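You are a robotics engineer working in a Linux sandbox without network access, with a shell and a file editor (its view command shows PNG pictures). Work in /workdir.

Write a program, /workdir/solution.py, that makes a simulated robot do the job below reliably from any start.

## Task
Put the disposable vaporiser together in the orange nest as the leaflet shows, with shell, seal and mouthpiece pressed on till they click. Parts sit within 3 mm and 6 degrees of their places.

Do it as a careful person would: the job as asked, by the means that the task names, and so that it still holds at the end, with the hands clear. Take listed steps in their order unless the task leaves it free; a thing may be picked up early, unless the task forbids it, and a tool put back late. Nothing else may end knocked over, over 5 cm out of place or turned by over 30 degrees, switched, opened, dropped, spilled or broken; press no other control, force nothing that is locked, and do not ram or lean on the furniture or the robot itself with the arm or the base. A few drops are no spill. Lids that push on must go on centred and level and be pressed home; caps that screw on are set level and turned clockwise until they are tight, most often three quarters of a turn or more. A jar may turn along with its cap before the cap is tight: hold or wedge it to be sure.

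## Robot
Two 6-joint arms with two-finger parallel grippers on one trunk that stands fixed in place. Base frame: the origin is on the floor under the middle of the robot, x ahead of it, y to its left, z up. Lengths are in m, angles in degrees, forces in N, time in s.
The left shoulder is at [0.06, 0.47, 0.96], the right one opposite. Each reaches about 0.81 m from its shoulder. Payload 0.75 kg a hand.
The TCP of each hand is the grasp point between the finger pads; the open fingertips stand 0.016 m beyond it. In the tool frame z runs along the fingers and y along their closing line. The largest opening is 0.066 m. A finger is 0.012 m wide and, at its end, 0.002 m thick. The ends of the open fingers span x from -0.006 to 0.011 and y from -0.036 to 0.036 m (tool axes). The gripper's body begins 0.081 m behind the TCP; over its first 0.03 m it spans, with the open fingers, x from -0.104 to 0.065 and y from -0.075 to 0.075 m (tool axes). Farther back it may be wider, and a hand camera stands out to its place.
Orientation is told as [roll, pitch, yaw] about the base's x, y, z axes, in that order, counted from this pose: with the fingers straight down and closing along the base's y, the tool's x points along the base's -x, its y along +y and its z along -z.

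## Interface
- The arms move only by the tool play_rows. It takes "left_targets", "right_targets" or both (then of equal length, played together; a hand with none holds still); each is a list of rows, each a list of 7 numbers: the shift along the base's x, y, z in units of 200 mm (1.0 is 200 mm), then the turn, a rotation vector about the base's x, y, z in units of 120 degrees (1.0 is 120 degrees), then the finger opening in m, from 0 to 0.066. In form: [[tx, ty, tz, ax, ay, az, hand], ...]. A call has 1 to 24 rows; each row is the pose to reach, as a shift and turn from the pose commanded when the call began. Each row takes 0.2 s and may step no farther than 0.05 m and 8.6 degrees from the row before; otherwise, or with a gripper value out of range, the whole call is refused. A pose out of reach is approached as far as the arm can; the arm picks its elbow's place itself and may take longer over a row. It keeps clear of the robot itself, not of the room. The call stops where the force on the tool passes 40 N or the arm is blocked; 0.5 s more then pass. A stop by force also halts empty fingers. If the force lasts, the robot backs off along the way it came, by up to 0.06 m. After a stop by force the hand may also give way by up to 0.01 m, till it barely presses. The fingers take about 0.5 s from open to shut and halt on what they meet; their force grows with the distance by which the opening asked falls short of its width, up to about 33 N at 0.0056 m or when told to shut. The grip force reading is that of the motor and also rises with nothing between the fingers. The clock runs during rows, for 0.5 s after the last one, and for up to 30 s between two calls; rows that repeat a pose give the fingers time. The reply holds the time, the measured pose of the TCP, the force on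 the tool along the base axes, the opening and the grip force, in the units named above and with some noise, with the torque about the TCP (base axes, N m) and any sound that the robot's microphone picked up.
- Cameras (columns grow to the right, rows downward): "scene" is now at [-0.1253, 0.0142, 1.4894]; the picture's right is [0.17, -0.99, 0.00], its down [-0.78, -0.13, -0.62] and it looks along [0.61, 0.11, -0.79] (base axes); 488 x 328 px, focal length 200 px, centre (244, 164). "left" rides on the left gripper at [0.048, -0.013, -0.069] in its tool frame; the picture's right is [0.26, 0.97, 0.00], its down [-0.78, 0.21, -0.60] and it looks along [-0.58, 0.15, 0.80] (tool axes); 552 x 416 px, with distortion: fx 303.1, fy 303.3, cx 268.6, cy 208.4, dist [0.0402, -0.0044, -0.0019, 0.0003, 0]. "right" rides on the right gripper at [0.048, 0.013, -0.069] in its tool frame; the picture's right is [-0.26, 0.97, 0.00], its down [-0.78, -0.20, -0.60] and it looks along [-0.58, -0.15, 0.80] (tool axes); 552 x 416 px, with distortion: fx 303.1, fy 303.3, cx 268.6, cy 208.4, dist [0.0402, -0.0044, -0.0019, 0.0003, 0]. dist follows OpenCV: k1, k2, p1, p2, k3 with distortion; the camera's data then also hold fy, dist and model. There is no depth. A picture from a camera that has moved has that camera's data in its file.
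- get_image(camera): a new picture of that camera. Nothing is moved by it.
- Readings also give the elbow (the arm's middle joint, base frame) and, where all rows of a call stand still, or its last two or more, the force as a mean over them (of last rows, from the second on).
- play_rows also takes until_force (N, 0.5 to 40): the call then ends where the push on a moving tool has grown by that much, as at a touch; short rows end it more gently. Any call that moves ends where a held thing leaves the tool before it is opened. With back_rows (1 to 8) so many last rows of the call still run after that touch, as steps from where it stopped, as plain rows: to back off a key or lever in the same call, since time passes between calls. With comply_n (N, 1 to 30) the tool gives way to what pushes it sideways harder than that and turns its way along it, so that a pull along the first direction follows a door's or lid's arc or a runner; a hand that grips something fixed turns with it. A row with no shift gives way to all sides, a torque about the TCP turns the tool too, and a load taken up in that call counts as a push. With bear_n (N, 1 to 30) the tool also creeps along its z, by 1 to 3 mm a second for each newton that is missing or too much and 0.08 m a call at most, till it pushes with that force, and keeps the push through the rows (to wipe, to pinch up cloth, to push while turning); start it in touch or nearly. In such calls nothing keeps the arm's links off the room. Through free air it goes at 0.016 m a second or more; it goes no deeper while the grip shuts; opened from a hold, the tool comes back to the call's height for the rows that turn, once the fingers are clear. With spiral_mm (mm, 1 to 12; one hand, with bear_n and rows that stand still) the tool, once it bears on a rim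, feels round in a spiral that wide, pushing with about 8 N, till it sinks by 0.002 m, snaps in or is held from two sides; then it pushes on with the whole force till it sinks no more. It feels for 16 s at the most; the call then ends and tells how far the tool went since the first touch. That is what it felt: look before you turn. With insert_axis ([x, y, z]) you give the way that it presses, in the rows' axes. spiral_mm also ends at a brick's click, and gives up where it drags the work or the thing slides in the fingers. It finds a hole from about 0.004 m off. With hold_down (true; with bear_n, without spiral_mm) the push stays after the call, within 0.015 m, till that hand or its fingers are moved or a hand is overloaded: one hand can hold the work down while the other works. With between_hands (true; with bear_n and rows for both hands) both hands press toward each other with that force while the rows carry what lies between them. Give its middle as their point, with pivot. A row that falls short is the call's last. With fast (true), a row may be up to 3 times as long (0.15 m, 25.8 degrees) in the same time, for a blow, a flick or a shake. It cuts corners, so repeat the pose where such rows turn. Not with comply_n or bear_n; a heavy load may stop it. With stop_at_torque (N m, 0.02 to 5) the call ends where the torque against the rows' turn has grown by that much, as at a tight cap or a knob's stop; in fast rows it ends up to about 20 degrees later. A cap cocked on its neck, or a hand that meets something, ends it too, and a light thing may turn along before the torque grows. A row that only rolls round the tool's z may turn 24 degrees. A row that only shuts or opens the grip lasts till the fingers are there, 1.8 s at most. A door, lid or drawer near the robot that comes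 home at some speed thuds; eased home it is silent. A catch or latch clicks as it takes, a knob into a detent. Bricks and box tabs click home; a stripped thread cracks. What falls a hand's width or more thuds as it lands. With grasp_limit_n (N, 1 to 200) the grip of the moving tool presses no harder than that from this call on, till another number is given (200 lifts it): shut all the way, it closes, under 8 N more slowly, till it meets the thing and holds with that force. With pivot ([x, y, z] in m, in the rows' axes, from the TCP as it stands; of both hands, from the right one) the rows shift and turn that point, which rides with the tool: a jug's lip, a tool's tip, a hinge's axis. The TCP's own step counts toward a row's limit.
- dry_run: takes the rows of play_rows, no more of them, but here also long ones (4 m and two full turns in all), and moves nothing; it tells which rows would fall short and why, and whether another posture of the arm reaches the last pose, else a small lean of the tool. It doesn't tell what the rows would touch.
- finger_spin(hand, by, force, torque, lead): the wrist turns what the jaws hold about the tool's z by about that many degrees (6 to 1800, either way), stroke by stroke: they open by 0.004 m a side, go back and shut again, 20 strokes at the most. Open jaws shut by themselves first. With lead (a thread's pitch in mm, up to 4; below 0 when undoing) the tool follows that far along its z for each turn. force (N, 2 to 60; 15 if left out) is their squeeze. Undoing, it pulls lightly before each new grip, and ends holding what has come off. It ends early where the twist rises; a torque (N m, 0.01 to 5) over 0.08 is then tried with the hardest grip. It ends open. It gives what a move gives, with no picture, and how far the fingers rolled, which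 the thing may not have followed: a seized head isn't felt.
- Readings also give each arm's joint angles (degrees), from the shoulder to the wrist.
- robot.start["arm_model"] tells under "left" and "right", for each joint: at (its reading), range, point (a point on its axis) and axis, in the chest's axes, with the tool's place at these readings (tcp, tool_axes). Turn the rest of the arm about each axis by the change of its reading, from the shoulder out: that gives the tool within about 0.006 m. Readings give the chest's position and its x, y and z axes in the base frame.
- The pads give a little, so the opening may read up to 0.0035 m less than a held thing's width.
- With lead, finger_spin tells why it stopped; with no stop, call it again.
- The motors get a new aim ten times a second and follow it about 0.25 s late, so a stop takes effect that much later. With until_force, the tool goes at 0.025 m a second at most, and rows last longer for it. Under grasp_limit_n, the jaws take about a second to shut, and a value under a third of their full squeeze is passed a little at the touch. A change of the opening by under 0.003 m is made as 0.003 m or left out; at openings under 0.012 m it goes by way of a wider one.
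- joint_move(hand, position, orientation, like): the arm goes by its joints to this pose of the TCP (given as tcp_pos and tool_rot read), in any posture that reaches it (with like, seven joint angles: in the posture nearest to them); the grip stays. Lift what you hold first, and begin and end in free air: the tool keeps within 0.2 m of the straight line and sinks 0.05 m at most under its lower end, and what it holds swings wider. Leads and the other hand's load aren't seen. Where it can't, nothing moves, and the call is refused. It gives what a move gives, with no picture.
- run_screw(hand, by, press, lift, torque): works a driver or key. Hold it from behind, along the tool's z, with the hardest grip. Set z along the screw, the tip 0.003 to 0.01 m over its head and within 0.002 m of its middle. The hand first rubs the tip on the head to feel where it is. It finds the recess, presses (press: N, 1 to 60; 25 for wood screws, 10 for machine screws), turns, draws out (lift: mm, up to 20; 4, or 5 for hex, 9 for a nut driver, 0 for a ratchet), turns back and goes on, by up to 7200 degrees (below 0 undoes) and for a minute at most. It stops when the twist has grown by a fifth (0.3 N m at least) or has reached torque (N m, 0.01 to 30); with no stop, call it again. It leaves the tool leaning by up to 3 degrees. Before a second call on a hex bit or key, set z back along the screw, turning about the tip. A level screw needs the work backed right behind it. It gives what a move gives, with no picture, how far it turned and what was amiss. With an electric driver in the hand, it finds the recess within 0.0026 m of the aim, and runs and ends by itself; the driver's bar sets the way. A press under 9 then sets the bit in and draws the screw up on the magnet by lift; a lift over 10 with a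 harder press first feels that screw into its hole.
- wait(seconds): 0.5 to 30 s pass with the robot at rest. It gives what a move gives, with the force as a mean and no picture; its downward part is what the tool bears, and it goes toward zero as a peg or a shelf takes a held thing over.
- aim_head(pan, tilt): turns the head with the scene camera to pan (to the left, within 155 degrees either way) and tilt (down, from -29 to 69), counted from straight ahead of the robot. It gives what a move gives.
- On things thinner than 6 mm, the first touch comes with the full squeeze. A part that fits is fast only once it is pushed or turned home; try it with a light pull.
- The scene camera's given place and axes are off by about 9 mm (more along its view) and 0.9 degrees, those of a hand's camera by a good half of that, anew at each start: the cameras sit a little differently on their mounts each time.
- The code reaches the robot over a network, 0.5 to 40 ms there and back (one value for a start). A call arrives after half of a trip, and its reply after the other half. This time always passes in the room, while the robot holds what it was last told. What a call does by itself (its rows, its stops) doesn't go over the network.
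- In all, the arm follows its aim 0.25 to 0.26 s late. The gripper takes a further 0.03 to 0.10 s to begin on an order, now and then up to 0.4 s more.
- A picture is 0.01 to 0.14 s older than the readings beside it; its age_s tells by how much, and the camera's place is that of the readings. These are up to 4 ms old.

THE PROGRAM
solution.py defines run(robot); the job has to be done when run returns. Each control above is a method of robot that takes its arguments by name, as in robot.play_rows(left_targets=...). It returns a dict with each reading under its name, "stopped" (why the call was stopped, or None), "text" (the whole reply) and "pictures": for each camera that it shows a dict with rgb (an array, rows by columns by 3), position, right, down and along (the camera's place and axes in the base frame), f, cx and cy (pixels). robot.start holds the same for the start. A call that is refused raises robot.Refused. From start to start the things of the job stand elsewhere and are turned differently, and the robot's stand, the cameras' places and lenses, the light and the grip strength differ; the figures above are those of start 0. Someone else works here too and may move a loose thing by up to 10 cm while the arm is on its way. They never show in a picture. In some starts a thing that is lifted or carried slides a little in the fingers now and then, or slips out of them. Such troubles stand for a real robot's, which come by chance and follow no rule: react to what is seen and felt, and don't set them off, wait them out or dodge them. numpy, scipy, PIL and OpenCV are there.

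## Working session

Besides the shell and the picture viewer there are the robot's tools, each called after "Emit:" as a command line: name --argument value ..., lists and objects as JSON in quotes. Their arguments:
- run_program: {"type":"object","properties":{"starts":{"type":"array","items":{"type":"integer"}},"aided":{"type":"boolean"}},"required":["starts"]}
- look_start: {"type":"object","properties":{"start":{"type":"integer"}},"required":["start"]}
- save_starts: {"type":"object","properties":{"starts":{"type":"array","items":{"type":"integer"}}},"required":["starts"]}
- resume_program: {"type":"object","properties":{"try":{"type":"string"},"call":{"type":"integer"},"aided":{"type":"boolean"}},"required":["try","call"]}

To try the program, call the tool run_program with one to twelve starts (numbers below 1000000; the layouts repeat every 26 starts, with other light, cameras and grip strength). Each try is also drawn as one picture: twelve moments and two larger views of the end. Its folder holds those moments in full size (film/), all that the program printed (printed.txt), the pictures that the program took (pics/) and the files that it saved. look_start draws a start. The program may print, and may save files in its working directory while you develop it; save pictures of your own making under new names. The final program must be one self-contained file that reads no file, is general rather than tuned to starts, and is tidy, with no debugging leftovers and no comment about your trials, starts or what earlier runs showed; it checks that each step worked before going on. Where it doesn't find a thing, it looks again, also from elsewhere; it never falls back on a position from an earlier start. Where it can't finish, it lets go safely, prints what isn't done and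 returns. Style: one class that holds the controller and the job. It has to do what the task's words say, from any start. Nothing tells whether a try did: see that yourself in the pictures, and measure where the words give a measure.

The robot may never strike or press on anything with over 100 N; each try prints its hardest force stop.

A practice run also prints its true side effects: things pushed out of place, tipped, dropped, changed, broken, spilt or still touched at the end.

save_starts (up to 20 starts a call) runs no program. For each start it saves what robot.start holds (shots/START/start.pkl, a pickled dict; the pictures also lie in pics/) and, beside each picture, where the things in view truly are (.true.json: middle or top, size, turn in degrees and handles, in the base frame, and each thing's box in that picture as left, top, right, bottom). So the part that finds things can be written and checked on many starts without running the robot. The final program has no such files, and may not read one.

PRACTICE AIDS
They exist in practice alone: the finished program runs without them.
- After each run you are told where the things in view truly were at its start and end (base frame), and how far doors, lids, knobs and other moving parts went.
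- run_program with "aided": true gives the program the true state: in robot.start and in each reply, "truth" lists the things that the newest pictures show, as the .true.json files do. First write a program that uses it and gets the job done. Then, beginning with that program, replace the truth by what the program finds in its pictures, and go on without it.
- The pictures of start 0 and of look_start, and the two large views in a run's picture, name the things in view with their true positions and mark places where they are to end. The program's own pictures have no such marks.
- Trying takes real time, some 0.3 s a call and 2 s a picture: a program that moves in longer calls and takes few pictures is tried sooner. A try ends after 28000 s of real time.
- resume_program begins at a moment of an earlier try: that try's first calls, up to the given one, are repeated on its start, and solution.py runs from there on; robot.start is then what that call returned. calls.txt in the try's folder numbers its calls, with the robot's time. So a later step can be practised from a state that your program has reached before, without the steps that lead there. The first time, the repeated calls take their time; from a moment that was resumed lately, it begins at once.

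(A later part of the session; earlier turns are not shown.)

```bash
cd /workdir; cat > tab.py <<'E'
import json,pickle,glob
for s in range(40):
    T={}
    for f in glob.glob(f'shots/{s}/pics/*.true.json'):
        for t in json.load(open(f))['things']: T[t['name']]=t
    d=pickle.load(open(f'shots/{s}/start.pkl','rb'))
    print(s,d['left_tcp_pos'],d['right_tcp_pos'],d['head pan, tilt'],d['chest position'],d['chest axes'][0])
    for n in ['end cap','filled core','teal shell','top seal','mouthpiece']:
        t=T.get(n)
        print('    ',n,t and (t['centre'],t['yaw'],t['tilt'],t['size']))
    print('     other',[(n,T[n]['centre']) for n in T if n not in ['end cap','filled core','teal shell','top seal','mouthpiece']])
E
python3 tab.py | cut -c1-250
```

```text
0 [0.3032, 0.184, 1.0998] [0.2795, -0.0769, 1.0663] [9.9, 52.0] [-0.0001, 0.0001, 0.9601] [1.0, -0.0002, 0.0]
     end cap ([0.358, 0.033, 0.768], -46.0, 0, [0.04, 0.025, 0.016])
     filled core ([0.52, 0.26, 0.806], -90.0, 0, [0.032, 0.018, 0.08])
     teal shell ([0.44, 0.055, 0.772], 126.0, 90, [0.04, 0.025, 0.078])
     top seal ([0.426, 0.169, 0.771], 45.0, 0, [0.035, 0.02, 0.021])
     mouthpiece ([0.544, -0.092, 0.771], -144.0, 113, [0.04, 0.025, 0.036])
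     other [('emergency stop', [0.633, -0.175, 0.843]), ('counter zero key', [0.64, -0.098, 0.825]), ('belt stop key', [0.64, -0.035, 0.825]), ('belt start key', [0.64, 0.028, 0.825])]
1 [0.3894, 0.2371, 1.0403] [0.2716, -0.1001, 1.086] [2.4, 41.6] [-0.0001, 0.0, 0.96] [1.0, 0.0, 0.0]
     end cap ([0.451, 0.314, 0.768], -175.0, 0, [0.04, 0.025, 0.016])
     filled core ([0.42, 0.21, 0.806], -90.0, 0, [0.032, 0.018, 0.08])
     teal shell ([0.346, 0.04, 0.772], 106.0, 90, [0.04, 0.025, 0.078])
     top seal ([0.453, -0.033, 0.771], -63.0, 0, [0.035, 0.02, 0.021])
     mouthpiece ([0.396, -0.235, 0.771], -121.0, 113, [0.04, 0.025, 0.036])
     other [('reject bin', [0.61, 0.15, 0.802]), ('top right parts cabinet drawer', [0.725, 0.324, 0.929]), ('belt start key', [0.54, -0.022, 0.825]), ('belt stop key', [0.54, -0.085, 0.825]), ('counter zero key', [0.54, -0.148, 0.825]), ('emergency 
2 [0.3073, 0.1768, 1.0916] [0.2728, -0.0981, 1.0836] [1.0, 57.3] [0.0002, 0.0, 0.96] [1.0, 0.0, 0.0]
     end cap ([0.444, -0.048, 0.768], -42.0, 0, [0.04, 0.025, 0.016])
     filled core ([0.42, 0.21, 0.806], -90.0, 0, [0.032, 0.018, 0.08])
     teal shell ([0.421, -0.166, 0.772], 140.0, 90, [0.04, 0.025, 0.078])
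     top seal ([0.304, 0.145, 0.771], -20.0, 0, [0.035, 0.02, 0.021])
     mouthpiece ([0.285, 0.024, 0.771], 160.0, 113, [0.04, 0.025, 0.036])
     other [('belt stop key', [0.54, -0.085, 0.825]), ('counter zero key', [0.54, -0.148, 0.825]), ('emergency stop', [0.533, -0.225, 0.843]), ('belt start key', [0.54, -0.022, 0.825]), ('reject bin', [0.61, 0.15, 0.802])]
3 [0.3996, 0.2611, 1.0067] [0.3407, -0.0949, 0.9759] [-18.4, 64.2] [0.0004, -0.0001, 0.96] [1.0, 0.0, 0.0]
     end cap ([0.299, 0.034, 0.768], 73.0, 0, [0.04, 0.025, 0.016])
     filled core ([0.42, 0.21, 0.806], -90.0, 0, [0.032, 0.018, 0.08])
     teal shell ([0.439, -0.101, 0.772], 48.0, 90, [0.04, 0.025, 0.078])
     top seal ([0.324, 0.141, 0.771], -108.0, 0, [0.035, 0.02, 0.021])
     mouthpiece ([0.346, -0.131, 0.771], -15.0, 113, [0.04, 0.025, 0.036])
     other [('belt stop key', [0.54, -0.085, 0.825]), ('counter zero key', [0.54, -0.148, 0.825]), ('belt start key', [0.54, -0.022, 0.825]), ('emergency stop', [0.533, -0.225, 0.843]), ('reject bin', [0.61, 0.15, 0.802]), ('top right parts cabinet d
4 [0.4063, 0.2195, 1.0081] [0.2748, -0.0931, 1.0825] [-4.6, 54.4] [0.0001, 0.0001, 0.9599] [1.0, -0.0002, 0.0]
     end cap ([0.367, 0.092, 0.768], -52.0, 0, [0.04, 0.025, 0.016])
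     filled core ([0.42, 0.26, 0.806], -90.0, 0, [0.032, 0.018, 0.08])
     teal shell ([0.45, -0.055, 0.772], -27.0, 90, [0.04, 0.025, 0.078])
     top seal ([0.291, 0.001, 0.771], -102.0, 0, [0.035, 0.02, 0.021])
     mouthpiece ([0.377, -0.164, 0.771], 116.0, 113, [0.04, 0.025, 0.036])
     other [('belt start key', [0.54, 0.028, 0.825]), ('reject bin', [0.61, 0.2, 0.802]), ('belt stop key', [0.54, -0.035, 0.825]), ('emergency stop', [0.533, -0.175, 0.843]), ('main switch of the belt', [0.648, 0.028, 0.825]), ('top right parts cabi
5 [0.3487, 0.2305, 1.0409] [0.2861, -0.0486, 1.0549] [5.1, 53.6] [-0.0002, 0.0002, 0.96] [1.0, 0.0, 0.0]
     end cap ([0.544, 0.288, 0.768], -154.0, 0, [0.04, 0.025, 0.016])
     filled core ([0.42, 0.21, 0.806], -90.0, 0, [0.032, 0.018, 0.08])
     teal shell ([0.433, -0.098, 0.772], 40.0, 90, [0.04, 0.025, 0.078])
     top seal ([0.282, -0.01, 0.771], 167.0, 0, [0.035, 0.02, 0.021])
     mouthpiece ([0.365, 0.13, 0.771], -75.0, 113, [0.04, 0.025, 0.036])
     other [('belt start key', [0.54, -0.022, 0.825]), ('belt stop key', [0.54, -0.085, 0.825]), ('counter zero key', [0.54, -0.148, 0.825]), ('emergency stop', [0.533, -0.225, 0.843]), ('reject bin', [0.61, 0.15, 0.802]), ('top right parts cabinet d
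6 [0.3687, 0.1978, 1.042] [0.3214, -0.1492, 1.0491] [15.2, 52.5] [0.0001, -0.0002, 0.96] [1.0, 0.0, 0.0]
     end cap ([0.461, 0.007, 0.768], -151.0, 0, [0.04, 0.025, 0.016])
     filled core ([0.42, 0.21, 0.806], -90.0, 0, [0.032, 0.018, 0.08])
     teal shell ([0.428, -0.101, 0.772], -136.0, 90, [0.04, 0.025, 0.078])
     top seal ([0.285, -0.219, 0.771], 44.0, 0, [0.035, 0.02, 0.021])
     mouthpiece ([0.318, 0.147, 0.771], 79.0, 113, [0.04, 0.025, 0.036])
     other [('emergency stop', [0.533, -0.225, 0.843]), ('counter zero key', [0.54, -0.148, 0.825]), ('belt stop key', [0.54, -0.085, 0.825]), ('reject bin', [0.61, 0.15, 0.802]), ('top right parts cabinet drawer', [0.725, 0.324, 0.929]), ('bench lam
7 [0.3156, 0.1625, 1.0682] [0.3376, -0.1075, 0.9767] [10.5, 52.3] [-0.0, -0.0001, 0.9599] [1.0, -0.0002, 0.0]
     end cap ([0.369, -0.076, 0.768], 161.0, 0, [0.04, 0.025, 0.016])
     filled core ([0.47, 0.16, 0.806], -90.0, 0, [0.032, 0.018, 0.08])
     teal shell ([0.458, -0.124, 0.772], 13.0, 90, [0.04, 0.025, 0.078])
     top seal ([0.389, 0.14, 0.771], -16.0, 0, [0.035, 0.02, 0.021])
     mouthpiece ([0.376, 0.08, 0.771], -130.0, 113, [0.04, 0.025, 0.036])
     other [('belt start key', [0.59, -0.072, 0.825]), ('belt stop key', [0.59, -0.135, 0.825]), ('counter zero key', [0.59, -0.198, 0.825]), ('emergency stop', [0.583, -0.275, 0.843]), ('main switch of the belt', [0.698, -0.072, 0.825]), ('belt spee
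8 [0.2618, 0.1262, 1.0793] [0.3465, -0.0717, 1.0049] [27.4, 65.5] [0.0001, -0.0, 0.96] [1.0, 0.0, 0.0]
     end cap ([0.249, 0.029, 0.768], -88.0, 0, [0.04, 0.025, 0.016])
     filled core ([0.42, 0.21, 0.806], -90.0, 0, [0.032, 0.018, 0.08])
     teal shell ([0.343, 0.11, 0.772], -43.0, 90, [0.04, 0.025, 0.078])
     top seal ([0.401, -0.114, 0.771], -139.0, 0, [0.035, 0.02, 0.021])
     mouthpiece ([0.359, -0.023, 0.771], -53.0, 113, [0.04, 0.025, 0.036])
     other [('belt stop key', [0.54, -0.085, 0.825]), ('belt start key', [0.54, -0.022, 0.825]), ('counter zero key', [0.54, -0.148, 0.825]), ('emergency stop', [0.533, -0.225, 0.843]), ('belt speed dial', [0.648, -0.098, 0.825]), ('main switch of th
9 [0.3585, 0.2155, 1.0428] [0.3321, -0.1226, 1.0326] [12.7, 60.8] [0.0001, 0.0001, 0.96] [1.0, 0.0, 0.0]
     end cap ([0.362, 0.008, 0.768], -152.0, 0, [0.04, 0.025, 0.016])
     filled core ([0.42, 0.21, 0.806], -90.0, 0, [0.032, 0.018, 0.08])
     teal shell ([0.391, -0.162, 0.772], 63.0, 90, [0.04, 0.025, 0.078])
     top seal ([0.35, 0.108, 0.771], 146.0, 0, [0.035, 0.02, 0.021])
     mouthpiece ([0.369, -0.069, 0.771], -136.0, 113, [0.04, 0.025, 0.036])
     other [('emergency stop', [0.533, -0.225, 0.843]), ('counter zero key', [0.54, -0.148, 0.825]), ('belt stop key', [0.54, -0.085, 0.825]), ('belt start key', [0.54, -0.022, 0.825]), ('reject bin', [0.61, 0.15, 0.802]), ('belt speed dial', [0.648,
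10 [0.2732, 0.0979, 1.0757] [0.3694, -0.1964, 1.0176] [3.3, 63.6] [-0.0001, -0.0001, 0.96] [1.0, -0.0002, 0.0]
     end cap ([0.237, 0.029, 0.768], 117.0, 0, [0.04, 0.025, 0.016])
     filled core ([0.42, 0.11, 0.806], -90.0, 0, [0.032, 0.018, 0.08])
     teal shell ([0.37, -0.074, 0.776], -94.0, 95, [0.04, 0.025, 0.078])
     top seal ([0.329, -0.01, 0.771], -139.0, 0, [0.035, 0.02, 0.021])
     mouthpiece ([0.474, -0.017, 0.772], 65.0, 114, [0.04, 0.025, 0.036])
     other [('belt stop key', [0.54, -0.185, 0.825]), ('counter zero key', [0.54, -0.248, 0.825]), ('belt start key', [0.54, -0.122, 0.825]), ('emergency stop', [0.533, -0.325, 0.843]), ('belt speed dial', [0.648, -0.198, 0.825]), ('main switch of th
11 [0.3369, 0.1088, 0.9766] [0.3156, -0.1603, 1.0642] [-18.5, 61.4] [0.0001, 0.0, 0.96] [1.0, -0.0002, 0.0]
     end cap ([0.295, -0.155, 0.768], -77.0, 0, [0.04, 0.025, 0.016])
     filled core ([0.42, 0.21, 0.806], -90.0, 0, [0.032, 0.018, 0.08])
     teal shell ([0.441, -0.194, 0.772], 142.0, 90, [0.04, 0.025, 0.078])
     top seal ([0.341, 0.004, 0.771], -5.0, 0, [0.035, 0.02, 0.021])
     mouthpiece ([0.464, -0.044, 0.771], 55.0, 113, [0.04, 0.025, 0.036])
     other [('emergency stop', [0.533, -0.225, 0.843]), ('belt stop key', [0.54, -0.085, 0.825]), ('counter zero key', [0.54, -0.148, 0.825]), ('reject bin', [0.61, 0.15, 0.802]), ('main switch of the belt', [0.648, -0.022, 0.825]), ('belt speed dial
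12 [0.3521, 0.226, 1.0799] [0.3284, -0.1326, 1.0284] [1.7, 59.4] [0.0002, 0.0002, 0.9599] [1.0, 0.0, 0.0]
     end cap ([0.303, -0.005, 0.768], -36.0, 0, [0.04, 0.025, 0.016])
     filled core ([0.42, 0.21, 0.806], -90.0, 0, [0.032, 0.018, 0.08])
     teal shell ([0.322, -0.154, 0.772], 127.0, 90, [0.04, 0.025, 0.078])
     top seal ([0.3, 0.154, 0.771], 53.0, 0, [0.035, 0.02, 0.021])
     mouthpiece ([0.418, -0.036, 0.771], 123.0, 113, [0.04, 0.025, 0.036])
     other [('emergency stop', [0.533, -0.225, 0.843]), ('counter zero key', [0.54, -0.148, 0.825]), ('belt stop key', [0.54, -0.085, 0.825]), ('belt speed dial', [0.648, -0.098, 0.825]), ('bench lamp switch', [0.648, -0.174, 0.825]), ('main switch o
13 [0.4577, 0.35, 1.0076] [0.2894, -0.0111, 1.0422] [-1.4, 65.1] [0.0, 0.0002, 0.9599] [1.0, 0.0, 0.0]
     end cap ([0.301, 0.201, 0.768], -85.0, 0, [0.04, 0.025, 0.016])
     filled core ([0.42, 0.26, 0.806], -90.0, 0, [0.032, 0.018, 0.08])
     teal shell ([0.421, 0.01, 0.772], -130.0, 90, [0.04, 0.025, 0.078])
     top seal ([0.356, 0.181, 0.771], 113.0, 0, [0.035, 0.02, 0.021])
     mouthpiece ([0.351, -0.093, 0.771], -109.0, 113, [0.04, 0.025, 0.036])
     other [('top right parts cabinet drawer', [0.725, 0.374, 0.929]), ('reject bin', [0.61, 0.2, 0.802]), ('top third parts cabinet drawer', [0.725, 0.471, 0.929]), ('middle right parts cabinet drawer', [0.725, 0.374, 0.858]), ('belt stop key', [0.5
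14 [0.3915, 0.2581, 1.0312] [0.3428, -0.0886, 1.0081] [7.2, 51.8] [-0.0001, 0.0001, 0.9601] [1.0, 0.0, 0.0]
     end cap ([0.355, 0.026, 0.768], -130.0, 0, [0.04, 0.025, 0.016])
     filled core ([0.42, 0.26, 0.806], -90.0, 0, [0.032, 0.018, 0.08])
     teal shell ([0.45, -0.091, 0.772], -179.0, 90, [0.04, 0.025, 0.078])
     top seal ([0.347, 0.116, 0.771], 99.0, 0, [0.035, 0.02, 0.021])
     mouthpiece ([0.356, -0.058, 0.771], -33.0, 113, [0.04, 0.025, 0.036])
     other [('emergency stop', [0.533, -0.175, 0.843]), ('counter zero key', [0.54, -0.098, 0.825]), ('belt stop key', [0.54, -0.035, 0.825]), ('belt start key', [0.54, 0.028, 0.825]), ('reject bin', [0.61, 0.2, 0.802]), ('bench lamp switch', [0.648,
15 [0.3445, 0.2378, 1.0898] [0.3343, -0.1161, 1.0135] [-6.3, 52.5] [-0.0003, -0.0, 0.96] [1.0, -0.0002, 0.0]
     end cap ([0.427, -0.121, 0.768], 34.0, 0, [0.04, 0.025, 0.016])
     filled core ([0.42, 0.21, 0.806], -90.0, 0, [0.032, 0.018, 0.08])
     teal shell ([0.338, 0.114, 0.772], -83.0, 90, [0.04, 0.025, 0.078])
     top seal ([0.399, -0.041, 0.771], 122.0, 0, [0.035, 0.02, 0.021])
     mouthpiece ([0.295, 0.044, 0.771], -34.0, 113, [0.04, 0.025, 0.036])
     other [('belt stop key', [0.54, -0.085, 0.825]), ('counter zero key', [0.54, -0.148, 0.825]), ('emergency stop', [0.533, -0.225, 0.843]), ('belt start key', [0.54, -0.022, 0.825]), ('belt speed dial', [0.648, -0.098, 0.825]), ('bench lamp switch
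16 [0.3151, 0.1629, 1.0921] [0.2748, -0.0928, 1.0543] [-15.1, 53.8] [0.0001, 0.0001, 0.96] [1.0, 0.0, 0.0]
     end cap ([0.347, 0.167, 0.768], -176.0, 0, [0.04, 0.025, 0.016])
     filled core ([0.42, 0.21, 0.806], -90.0, 0, [0.032, 0.018, 0.08])
     teal shell ([0.444, -0.245, 0.772], -154.0, 90, [0.04, 0.025, 0.078])
     top seal ([0.273, -0.105, 0.771], 64.0, 0, [0.035, 0.02, 0.021])
     mouthpiece ([0.36, -0.109, 0.771], -13.0, 113, [0.04, 0.025, 0.036])
     other [('belt stop key', [0.54, -0.085, 0.825]), ('counter zero key', [0.54, -0.148, 0.825]), ('emergency stop', [0.533, -0.225, 0.843]), ('belt start key', [0.54, -0.022, 0.825]), ('reject bin', [0.61, 0.15, 0.802]), ('belt speed dial', [0.648,
17 [0.3325, 0.2543, 1.0752] [0.3445, -0.0791, 0.9761] [23.8, 63.3] [-0.0003, -0.0001, 0.96] [1.0, -0.0002, 0.0]
     end cap ([0.368, 0.135, 0.768], 18.0, 0, [0.04, 0.025, 0.016])
     filled core ([0.47, 0.21, 0.806], -90.0, 0, [0.032, 0.018, 0.08])
     teal shell ([0.381, -0.082, 0.772], 43.0, 90, [0.04, 0.025, 0.078])
     top seal ([0.409, 0.07, 0.771], -22.0, 0, [0.035, 0.02, 0.021])
     mouthpiece ([0.36, 0.0, 0.771], 173.0, 113, [0.04, 0.025, 0.036])
     other [('belt stop key', [0.59, -0.085, 0.825]), ('belt start key', [0.59, -0.022, 0.825]), ('counter zero key', [0.59, -0.148, 0.825]), ('emergency stop', [0.583, -0.225, 0.843]), ('belt speed dial', [0.698, -0.098, 0.825]), ('main switch of th
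18 [0.3016, 0.1866, 1.0829] [0.2819, -0.0688, 1.0571] [17.6, 48.1] [-0.0001, 0.0001, 0.9601] [1.0, -0.0002, 0.0]
     end cap ([0.273, 0.023, 0.768], -69.0, 0, [0.04, 0.025, 0.016])
     filled core ([0.42, 0.21, 0.806], -90.0, 0, [0.032, 0.018, 0.08])
     teal shell ([0.369, -0.164, 0.772], 9.0, 90, [0.04, 0.025, 0.078])
     top seal ([0.375, 0.02, 0.771], -9.0, 0, [0.035, 0.02, 0.021])
     mouthpiece ([0.364, 0.108, 0.771], -7.0, 113, [0.04, 0.025, 0.036])
     other [('belt stop key', [0.54, -0.085, 0.825]), ('belt start key', [0.54, -0.022, 0.825]), ('counter zero key', [0.54, -0.148, 0.825]), ('emergency stop', [0.533, -0.225, 0.843]), ('reject bin', [0.61, 0.15, 0.802]), ('belt speed dial', [0.648,
19 [0.4337, 0.4028, 1.0167] [0.2881, -0.0341, 1.0489] [32.9, 56.9] [-0.0, 0.0001, 0.96] [1.0, 0.0, 0.0]
     end cap ([0.255, 0.257, 0.768], 124.0, 0, [0.04, 0.025, 0.016])
     filled core ([0.42, 0.21, 0.806], -90.0, 0, [0.032, 0.018, 0.08])
     teal shell ([0.415, -0.011, 0.776], 157.0, 86, [0.04, 0.025, 0.078])
     top seal ([0.307, 0.26, 0.771], -88.0, 0, [0.035, 0.02, 0.021])
     mouthpiece ([0.331, -0.038, 0.771], 173.0, 113, [0.04, 0.025, 0.036])
     other [('top third parts cabinet drawer', [0.725, 0.421, 0.929]), ('top right parts cabinet drawer', [0.725, 0.324, 0.929]), ('top second parts cabinet drawer', [0.725, 0.519, 0.929]), ('middle third parts cabinet drawer', [0.725, 0.421, 0.858])
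20 [0.4704, 0.3685, 1.0177] [0.3535, -0.0108, 0.9746] [21.9, 53.3] [-0.0, -0.0, 0.9599] [1.0, -0.0002, 0.0]
     end cap ([0.324, 0.189, 0.768], 80.0, 0, [0.04, 0.025, 0.016])
     filled core ([0.42, 0.21, 0.806], -90.0, 0, [0.032, 0.018, 0.08])
     teal shell ([0.3, 0.083, 0.772], -49.0, 90, [0.04, 0.025, 0.078])
     top seal ([0.465, 0.256, 0.771], -44.0, 0, [0.035, 0.02, 0.021])
     mouthpiece ([0.437, -0.08, 0.771], -20.0, 113, [0.04, 0.025, 0.036])
     other [('belt start key', [0.54, -0.022, 0.825]), ('belt stop key', [0.54, -0.085, 0.825]), ('top right parts cabinet drawer', [0.725, 0.324, 0.929]), ('top third parts cabinet drawer', [0.725, 0.421, 0.929]), ('counter zero key', [0.54, -0.148,
21 [0.3418, 0.242, 1.0995] [0.3356, -0.1116, 0.977] [-3.4, 51.6] [-0.0, 0.0, 0.9599] [1.0, -0.0002, 0.0]
     end cap ([0.531, 0.045, 0.768], 18.0, 0, [0.04, 0.025, 0.016])
     filled core ([0.52, 0.26, 0.806], -90.0, 0, [0.032, 0.018, 0.08])
     teal shell ([0.572, 0.265, 0.772], 24.0, 90, [0.04, 0.025, 0.078])
     top seal ([0.438, -0.103, 0.771], 15.0, 0, [0.035, 0.02, 0.021])
     mouthpiece ([0.432, -0.041, 0.771], -80.0, 113, [0.04, 0.025, 0.036])
     other [('emergency stop', [0.633, -0.175, 0.843]), ('counter zero key', [0.64, -0.098, 0.825]), ('belt stop key', [0.64, -0.035, 0.825]), ('belt start key', [0.64, 0.028, 0.825]), ('test key', [0.619, -0.347, 0.81]), ('bench lamp switch', [0.748
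22 [0.3211, 0.1494, 1.048] [0.37, -0.1945, 1.0202] [16.1, 47.2] [-0.0, -0.0002, 0.9601] [1.0, -0.0002, 0.0]
     end cap ([0.483, -0.134, 0.768], -119.0, 0, [0.04, 0.025, 0.016])
     filled core ([0.47, 0.16, 0.806], -90.0, 0, [0.032, 0.018, 0.08])
     teal shell ([0.376, -0.084, 0.772], 95.0, 90, [0.04, 0.025, 0.078])
     top seal ([0.385, 0.005, 0.771], -97.0, 0, [0.035, 0.02, 0.021])
     mouthpiece ([0.475, -0.063, 0.771], -83.0, 113, [0.04, 0.025, 0.036])
     other [('emergency stop', [0.583, -0.275, 0.843]), ('counter zero key', [0.59, -0.198, 0.825]), ('belt stop key', [0.59, -0.135, 0.825]), ('bench lamp switch', [0.698, -0.224, 0.825]), ('test key', [0.569, -0.447, 0.81]), ('belt speed dial', [0.
23 [0.3571, 0.2188, 1.0721] [0.3434, -0.086, 1.0032] [9.5, 50.8] [-0.0001, 0.0001, 0.96] [1.0, -0.0002, 0.0]
     end cap ([0.363, 0.03, 0.768], 167.0, 0, [0.04, 0.025, 0.016])
     filled core ([0.42, 0.21, 0.806], -90.0, 0, [0.032, 0.018, 0.08])
     teal shell ([0.33, -0.145, 0.772], 101.0, 90, [0.04, 0.025, 0.078])
     top seal ([0.351, 0.203, 0.771], 63.0, 0, [0.035, 0.02, 0.021])
     mouthpiece ([0.297, -0.042, 0.771], -22.0, 113, [0.04, 0.025, 0.036])
     other [('belt stop key', [0.54, -0.085, 0.825]), ('belt start key', [0.54, -0.022, 0.825]), ('counter zero key', [0.54, -0.148, 0.825]), ('emergency stop', [0.533, -0.225, 0.843]), ('belt speed dial', [0.648, -0.098, 0.825]), ('main switch of th
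24 [0.366, 0.2649, 1.033] [0.2897, -0.0162, 1.0527] [-2.4, 48.2] [-0.0, 0.0, 0.9602] [1.0, -0.0002, 0.0]
     end cap ([0.476, 0.182, 0.768], 88.0, 0, [0.04, 0.025, 0.016])
     filled core ([0.42, 0.21, 0.806], -90.0, 0, [0.032, 0.018, 0.08])
     teal shell ([0.305, 0.111, 0.772], -146.0, 90, [0.04, 0.025, 0.078])
     top seal ([0.278, 0.288, 0.771], 2.0, 0, [0.035, 0.02, 0.021])
     mouthpiece ([0.364, -0.13, 0.771], -155.0, 113, [0.04, 0.025, 0.036])
     other [('belt start key', [0.54, -0.022, 0.825]), ('belt stop key', [0.54, -0.085, 0.825]), ('reject bin', [0.61, 0.15, 0.802]), ('counter zero key', [0.54, -0.148, 0.825]), ('top right parts cabinet drawer', [0.725, 0.324, 0.929]), ('emergency 
25 [0.2747, 0.0944, 1.079] [0.4076, -0.2961, 1.0318] [12.1, 51.0] [-0.0, -0.0001, 0.9602] [1.0, -0.0002, 0.0]
     end cap ([0.395, 0.059, 0.768], -20.0, 0, [0.04, 0.025, 0.016])
     filled core ([0.47, 0.06, 0.806], -90.0, 0, [0.032, 0.018, 0.08])
     teal shell ([0.418, -0.167, 0.772], -9.0, 90, [0.04, 0.025, 0.078])
     top seal ([0.41, -0.001, 0.771], 100.0, 0, [0.035, 0.02, 0.021])
     mouthpiece ([0.525, -0.232, 0.772], 107.0, 97, [0.04, 0.025, 0.036])
     other [('emergency stop', [0.583, -0.375, 0.843]), ('counter zero key', [0.59, -0.298, 0.825]), ('belt stop key', [0.59, -0.235, 0.825]), ('bench lamp switch', [0.698, -0.324, 0.825]), ('belt speed dial', [0.698, -0.248, 0.825]), ('call lamp swi
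26 [0.2998, 0.1893, 1.1022] [0.2803, -0.0738, 1.0553] [14.3, 56.5] [-0.0001, 0.0001, 0.9602] [1.0, -0.0002, 0.0]
     end cap ([0.358, 0.033, 0.768], -46.0, 0, [0.04, 0.025, 0.016])
     filled core ([0.52, 0.26, 0.806], -90.0, 0, [0.032, 0.018, 0.08])
     teal shell ([0.44, 0.055, 0.772], 126.0, 90, [0.04, 0.025, 0.078])
     top seal ([0.426, 0.169, 0.771], 45.0, 0, [0.035, 0.02, 0.021])
     mouthpiece ([0.544, -0.092, 0.771], -144.0, 113, [0.04, 0.025, 0.036])
     other [('emergency stop', [0.633, -0.175, 0.843]), ('counter zero key', [0.64, -0.098, 0.825]), ('belt stop key', [0.64, -0.035, 0.825]), ('belt start key', [0.64, 0.028, 0.825])]
27 [0.3794, 0.2348, 1.0438] [0.3426, -0.0873, 1.0299] [3.6, 54.6] [-0.0001, 0.0001, 0.96] [1.0, 0.0, 0.0]
     end cap ([0.451, 0.314, 0.768], -175.0, 0, [0.04, 0.025, 0.016])
     filled core ([0.42, 0.21, 0.806], -90.0, 0, [0.032, 0.018, 0.08])
     teal shell ([0.346, 0.04, 0.772], 106.0, 90, [0.04, 0.025, 0.078])
     top seal ([0.453, -0.033, 0.771], -63.0, 0, [0.035, 0.02, 0.021])
     mouthpiece ([0.396, -0.235, 0.771], -121.0, 113, [0.04, 0.025, 0.036])
     other [('belt stop key', [0.54, -0.085, 0.825]), ('belt start key', [0.54, -0.022, 0.825]), ('counter zero key', [0.54, -0.148, 0.825]), ('emergency stop', [0.533, -0.225, 0.843]), ('reject bin', [0.61, 0.15, 0.802]), ('belt speed dial', [0.648,
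28 [0.3199, 0.1521, 1.0605] [0.344, -0.0822, 1.0058] [-2.0, 56.9] [0.0001, -0.0001, 0.9599] [1.0, -0.0002, 0.0]
     end cap ([0.444, -0.048, 0.768], -42.0, 0, [0.04, 0.025, 0.016])
     filled core ([0.42, 0.21, 0.806], -90.0, 0, [0.032, 0.018, 0.08])
     teal shell ([0.421, -0.166, 0.772], 140.0, 90, [0.04, 0.025, 0.078])
     top seal ([0.304, 0.145, 0.771], -20.0, 0, [0.035, 0.02, 0.021])
     mouthpiece ([0.285, 0.024, 0.771], 160.0, 113, [0.04, 0.025, 0.036])
     other [('belt stop key', [0.54, -0.085, 0.825]), ('belt start key', [0.54, -0.022, 0.825]), ('counter zero key', [0.54, -0.148, 0.825]), ('emergency stop', [0.533, -0.225, 0.843]), ('belt speed dial', [0.648, -0.098, 0.825]), ('main switch of th
29 [0.3685, 0.1986, 1.0366] [0.327, -0.1361, 1.0195] [8.1, 57.7] [0.0001, 0.0001, 0.96] [1.0, -0.0002, 0.0]
     end cap ([0.299, 0.034, 0.768], 73.0, 0, [0.04, 0.025, 0.016])
     filled core ([0.42, 0.21, 0.806], -90.0, 0, [0.032, 0.018, 0.08])
     teal shell ([0.439, -0.101, 0.772], 48.0, 90, [0.04, 0.025, 0.078])
     top seal ([0.324, 0.141, 0.771], -108.0, 0, [0.035, 0.02, 0.021])
     mouthpiece ([0.346, -0.131, 0.771], -15.0, 113, [0.04, 0.025, 0.036])
     other [('emergency stop', [0.533, -0.225, 0.843]), ('counter zero key', [0.54, -0.148, 0.825]), ('belt stop key', [0.54, -0.085, 0.825]), ('belt start key', [0.54, -0.022, 0.825]), ('reject bin', [0.61, 0.15, 0.802]), ('belt speed dial', [0.648,
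30 [0.3172, 0.158, 1.0272] [0.3433, -0.0839, 0.9758] [-1.4, 58.7] [0.0, 0.0002, 0.96] [1.0, 0.0, 0.0]
     end cap ([0.367, 0.092, 0.768], -52.0, 0, [0.04, 0.025, 0.016])
     filled core ([0.42, 0.26, 0.806], -90.0, 0, [0.032, 0.018, 0.08])
     teal shell ([0.45, -0.055, 0.772], -27.0, 90, [0.04, 0.025, 0.078])
     top seal ([0.291, 0.001, 0.771], -102.0, 0, [0.035, 0.02, 0.021])
     mouthpiece ([0.377, -0.164, 0.771], 116.0, 113, [0.04, 0.025, 0.036])
     other [('counter zero key', [0.54, -0.098, 0.825]), ('emergency stop', [0.533, -0.175, 0.843]), ('belt stop key', [0.54, -0.035, 0.825]), ('belt speed dial', [0.648, -0.048, 0.825]), ('bench lamp switch', [0.648, -0.124, 0.825]), ('main switch o
31 [0.4582, 0.3349, 1.0061] [0.3446, -0.0798, 1.0096] [-14.5, 53.5] [0.0001, 0.0001, 0.9601] [1.0, 0.0, 0.0]
     end cap ([0.544, 0.288, 0.768], -154.0, 0, [0.04, 0.025, 0.016])
     filled core ([0.42, 0.21, 0.806], -90.0, 0, [0.032, 0.018, 0.08])
     teal shell ([0.433, -0.098, 0.772], 40.0, 90, [0.04, 0.025, 0.078])
     top seal ([0.282, -0.01, 0.771], 167.0, 0, [0.035, 0.02, 0.021])
     mouthpiece ([0.365, 0.13, 0.771], -75.0, 113, [0.04, 0.025, 0.036])
     other [('belt stop key', [0.54, -0.085, 0.825]), ('belt start key', [0.54, -0.022, 0.825]), ('counter zero key', [0.54, -0.148, 0.825]), ('top right parts cabinet drawer', [0.725, 0.324, 0.929]), ('emergency stop', [0.533, -0.225, 0.843]), ('top
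32 [0.2642, 0.1194, 1.0698] [0.3328, -0.1207, 1.009] [7.1, 58.6] [-0.0, -0.0001, 0.9601] [1.0, 0.0, 0.0]
     end cap ([0.461, 0.007, 0.768], -151.0, 0, [0.04, 0.025, 0.016])
     filled core ([0.42, 0.21, 0.806], -90.0, 0, [0.032, 0.018, 0.08])
     teal shell ([0.428, -0.101, 0.772], -136.0, 90, [0.04, 0.025, 0.078])
     top seal ([0.285, -0.219, 0.771], 44.0, 0, [0.035, 0.02, 0.021])
     mouthpiece ([0.318, 0.147, 0.771], 79.0, 113, [0.04, 0.025, 0.036])
     other [('counter zero key', [0.54, -0.148, 0.825]), ('belt stop key', [0.54, -0.085, 0.825]), ('emergency stop', [0.533, -0.225, 0.843]), ('belt start key', [0.54, -0.022, 0.825]), ('belt speed dial', [0.648, -0.098, 0.825]), ('bench lamp switch
33 [0.2628, 0.1248, 1.0745] [0.3361, -0.112, 0.976] [14.1, 51.8] [-0.0001, -0.0001, 0.9602] [1.0, -0.0002, 0.0]
     end cap ([0.369, -0.076, 0.768], 161.0, 0, [0.04, 0.025, 0.016])
     filled core ([0.47, 0.16, 0.806], -90.0, 0, [0.032, 0.018, 0.08])
     teal shell ([0.458, -0.124, 0.772], 13.0, 90, [0.04, 0.025, 0.078])
     top seal ([0.389, 0.14, 0.771], -16.0, 0, [0.035, 0.02, 0.021])
     mouthpiece ([0.376, 0.08, 0.771], -130.0, 113, [0.04, 0.025, 0.036])
     other [('belt stop key', [0.59, -0.135, 0.825]), ('belt start key', [0.59, -0.072, 0.825]), ('counter zero key', [0.59, -0.198, 0.825]), ('emergency stop', [0.583, -0.275, 0.843]), ('main switch of the belt', [0.698, -0.072, 0.825]), ('belt spee
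34 [0.3392, 0.2453, 1.0301] [0.3336, -0.118, 1.0406] [-14.3, 62.3] [0.0002, -0.0001, 0.96] [1.0, -0.0002, 0.0]
     end cap ([0.249, 0.029, 0.768], -88.0, 0, [0.04, 0.025, 0.016])
     filled core ([0.42, 0.21, 0.806], -90.0, 0, [0.032, 0.018, 0.08])
     teal shell ([0.343, 0.11, 0.772], -43.0, 90, [0.04, 0.025, 0.078])
     top seal ([0.401, -0.114, 0.771], -139.0, 0, [0.035, 0.02, 0.021])
     mouthpiece ([0.359, -0.023, 0.771], -53.0, 113, [0.04, 0.025, 0.036])
     other [('belt stop key', [0.54, -0.085, 0.825]), ('counter zero key', [0.54, -0.148, 0.825]), ('emergency stop', [0.533, -0.225, 0.843]), ('belt start key', [0.54, -0.022, 0.825]), ('reject bin', [0.61, 0.15, 0.802]), ('belt speed dial', [0.648,
35 [0.3926, 0.2417, 1.0519] [0.3249, -0.141, 1.0015] [-2.5, 53.8] [-0.0001, 0.0, 0.9599] [1.0, 0.0, 0.0]
     end cap ([0.362, 0.008, 0.768], -152.0, 0, [0.04, 0.025, 0.016])
     filled core ([0.42, 0.21, 0.806], -90.0, 0, [0.032, 0.018, 0.08])
     teal shell ([0.391, -0.162, 0.772], 63.0, 90, [0.04, 0.025, 0.078])
     top seal ([0.35, 0.108, 0.771], 146.0, 0, [0.035, 0.02, 0.021])
     mouthpiece ([0.369, -0.069, 0.771], -136.0, 113, [0.04, 0.025, 0.036])
     other [('emergency stop', [0.533, -0.225, 0.843]), ('counter zero key', [0.54, -0.148, 0.825]), ('belt stop key', [0.54, -0.085, 0.825]), ('reject bin', [0.61, 0.15, 0.802]), ('top right parts cabinet drawer', [0.725, 0.324, 0.929]), ('bench lam
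36 [0.3262, 0.1384, 1.0311] [0.2756, -0.0905, 1.0603] [-17.2, 49.2] [-0.0001, -0.0001, 0.96] [1.0, -0.0002, 0.0]
     end cap ([0.237, 0.029, 0.768], 117.0, 0, [0.04, 0.025, 0.016])
     filled core ([0.42, 0.11, 0.806], -90.0, 0, [0.032, 0.018, 0.08])
     teal shell ([0.37, -0.074, 0.776], -94.0, 95, [0.04, 0.025, 0.078])
     top seal ([0.329, -0.01, 0.771], -139.0, 0, [0.035, 0.02, 0.021])
     mouthpiece ([0.474, -0.017, 0.772], 65.0, 114, [0.04, 0.025, 0.036])
     other [('belt start key', [0.54, -0.122, 0.825]), ('belt stop key', [0.54, -0.185, 0.825]), ('reject bin', [0.61, 0.05, 0.802]), ('counter zero key', [0.54, -0.248, 0.825]), ('emergency stop', [0.533, -0.325, 0.843]), ('top right parts cabinet d
37 [0.3391, 0.1035, 1.0052] [0.3218, -0.1486, 1.0643] [-9.7, 49.1] [-0.0, -0.0001, 0.9599] [1.0, 0.0, 0.0]
     end cap ([0.295, -0.155, 0.768], -77.0, 0, [0.04, 0.025, 0.016])
     filled core ([0.42, 0.21, 0.806], -90.0, 0, [0.032, 0.018, 0.08])
     teal shell ([0.441, -0.194, 0.772], 142.0, 90, [0.04, 0.025, 0.078])
     top seal ([0.341, 0.004, 0.771], -5.0, 0, [0.035, 0.02, 0.021])
     mouthpiece ([0.464, -0.044, 0.771], 55.0, 113, [0.04, 0.025, 0.036])
     other [('belt start key', [0.54, -0.022, 0.825]), ('emergency stop', [0.533, -0.225, 0.843]), ('counter zero key', [0.54, -0.148, 0.825]), ('belt stop key', [0.54, -0.085, 0.825]), ('reject bin', [0.61, 0.15, 0.802]), ('main switch of the belt',
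38 [0.3662, 0.2019, 1.0034] [0.2713, -0.1023, 1.0645] [-8.6, 49.0] [-0.0, 0.0002, 0.9599] [1.0, 0.0, 0.0]
     end cap ([0.303, -0.005, 0.768], -36.0, 0, [0.04, 0.025, 0.016])
     filled core ([0.42, 0.21, 0.806], -90.0, 0, [0.032, 0.018, 0.08])
     teal shell ([0.322, -0.154, 0.772], 127.0, 90, [0.04, 0.025, 0.078])
     top seal ([0.3, 0.154, 0.771], 53.0, 0, [0.035, 0.02, 0.021])
     mouthpiece ([0.418, -0.036, 0.771], 123.0, 113, [0.04, 0.025, 0.036])
     other [('reject bin', [0.61, 0.15, 0.802]), ('belt start key', [0.54, -0.022, 0.825]), ('belt stop key', [0.54, -0.085, 0.825]), ('counter zero key', [0.54, -0.148, 0.825]), ('emergency stop', [0.533, -0.225, 0.843]), ('top right parts cabinet d
39 [0.3168, 0.2732, 1.0943] [0.3533, -0.0161, 0.9754] [5.3, 61.6] [0.0001, -0.0, 0.96] [1.0, -0.0002, 0.0]
     end cap ([0.301, 0.201, 0.768], -85.0, 0, [0.04, 0.025, 0.016])
     filled core ([0.42, 0.26, 0.806], -90.0, 0, [0.032, 0.018, 0.08])
     teal shell ([0.421, 0.01, 0.772], -130.0, 90, [0.04, 0.025, 0.078])
     top seal ([0.356, 0.181, 0.771], 113.0, 0, [0.035, 0.02, 0.021])
     mouthpiece ([0.351, -0.094, 0.771], -109.0, 113, [0.04, 0.025, 0.036])
     other [('belt stop key', [0.54, -0.035, 0.825]), ('belt start key', [0.54, 0.028, 0.825]), ('counter zero key', [0.54, -0.098, 0.825]), ('emergency stop', [0.533, -0.175, 0.843]), ('belt speed dial', [0.648, -0.048, 0.825]), ('main switch of the
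```

```bash
cd /workdir; cat > sheet.py <<'E'
import sys,cv2,numpy as np
def sheet(files,out,cols=3,scale=1.0,rot=False):
    ims=[cv2.imread(f) for f in files]
    if rot: ims=[cv2.rotate(i,cv2.ROTATE_180) for i in ims]
    ims=[cv2.resize(i,None,fx=scale,fy=scale,interpolation=cv2.INTER_CUBIC if scale>1 else cv2.INTER_AREA) for i in ims]
    h=max(i.shape[0] for i in ims); w=max(i.shape[1] for i in ims)
    rows=(len(ims)+cols-1)//cols
    S=np.zeros((rows*h,cols*w,3),np.uint8)
    for k,(i,f) in enumerate(zip(ims,files)):
        r,c=divmod(k,cols); S[r*h:r*h+i.shape[0],c*w:c*w+i.shape[1]]=i
        cv2.putText(S,'/'.join(f.split('/')[-3::2])[-34:],(c*w+3,r*h+12),0,0.4,(0,255,255),1)
    cv2.imwrite(out,S)
if __name__=='__main__':
    sheet(sys.argv[4:],sys.argv[1],int(sys.argv[2]),float(sys.argv[3]))
E
mkdir -p v; python3 -c "
from sheet import sheet
sheet([f'shots/{s}/pics/000_left.png' for s in [2,3,8,10,11,25]],'v/a.png',3,1.0,True)
"
```

```text
(no output)
```

View /workdir/v/a.png

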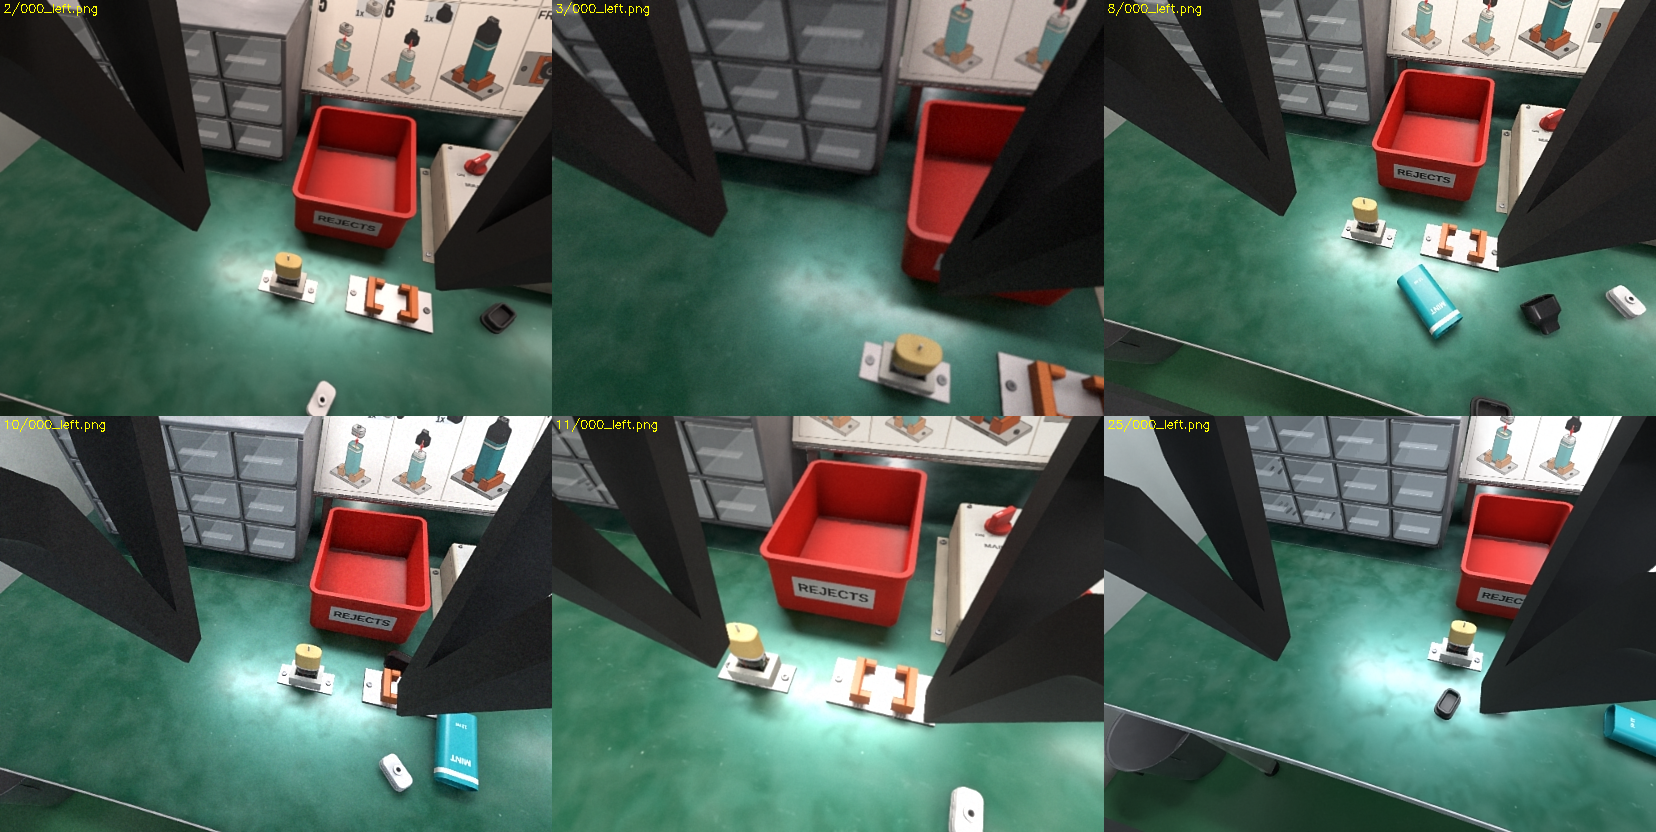

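```bash
cd /workdir
cat > base.py <<'E'
import numpy as np, time, pickle, os
from scipy.spatial.transform import Rotation as Rot
R0=np.diag([-1.,1.,-1.])
def rpy2R(r): return Rot.from_euler('xyz',r,degrees=True).as_matrix()@R0
def R2rpy(R): return Rot.from_matrix(R@R0).as_euler('xyz',degrees=True)
def rv(R): return Rot.from_matrix(R).as_rotvec()
def Rv(v): return Rot.from_rotvec(v).as_matrix()
class B:
    def __init__(s,robot):
        s.r=robot; s.last=robot.start; s.n=0
        s.cmd={h:[np.array(s.last[h+'_tcp_pos']),rpy2R(s.last[h+'_tool_rot']),0.066] for h in('left','right')}
        s.log=[]
    def pose(s,h): return np.array(s.last[h+'_tcp_pos']),rpy2R(s.last[h+'_tool_rot'])
    def move(s,h,p=None,R=None,g=None,step=0.04,hold=0,**kw):
        p0,R0_,g0=s.cmd[h]
        p=p0 if p is None else np.array(p,float); R=R0_ if R is None else R; g=g0 if g is None else g
        w=rv(R@R0_.T); n=max(1,int(np.ceil(max(np.linalg.norm(p-p0)/step,np.degrees(np.linalg.norm(w))/8))))
        k=0
        while k<n:
            m=min(24-hold,n-k)
            rows=[list((p-p0)*(i+1)/n/0.2)+list(np.degrees(w)*(i+1)/n/120)+[g] for i in range(m)]
            rows+=[rows[-1]]*hold
            s.last=s.r.play_rows(**{h+'_targets':[[float(x) for x in r] for r in rows]},**kw)
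            k+=m
            if s.last['stopped']: print('STOP',s.last['stopped']); break
        s.cmd[h]=[p,R,g]
        return s.last
    def pic(s,c,name=None):
        r=s.r.get_image(camera=c); s.log.append((name,c,r)); return r
    def save(s,f='log.pkl'): pickle.dump(s.log,open(f,'wb'))
E
cat > solution.py <<'E'
import sys,os
print(os.getcwd(),os.listdir('.'),__file__)
sys.path.insert(0,'/workdir')
from base import *
def run(robot):
    b=B(robot)
    print([m for m in dir(robot) if not m.startswith('_')])
    r=b.move('left',[0.47,0.20,1.05],rpy2R([0,-50,-10]))
    print(r['text']); print({k:(v if k not in('pictures','text') else None) for k,v in r.items()}, list(r['pictures']))
    r=b.pic('left'); print(r['text'], r.keys())
    b.move('left',[0.58,0.2,1.09],rpy2R([0,-50,-10])); b.pic('left')
    b.move('left',[0.58,0.08,1.09],rpy2R([0,-50,-10])); b.pic('left')
    b.move('left',[0.58,0.08,0.99],rpy2R([0,-50,-10])); b.pic('left')
    r=b.move('left',[0.58,0.2,0.99],rpy2R([0,-50,-10])); b.pic('left')
    print(r['text'])
    b.save()
E
```

```text
(no output)
```

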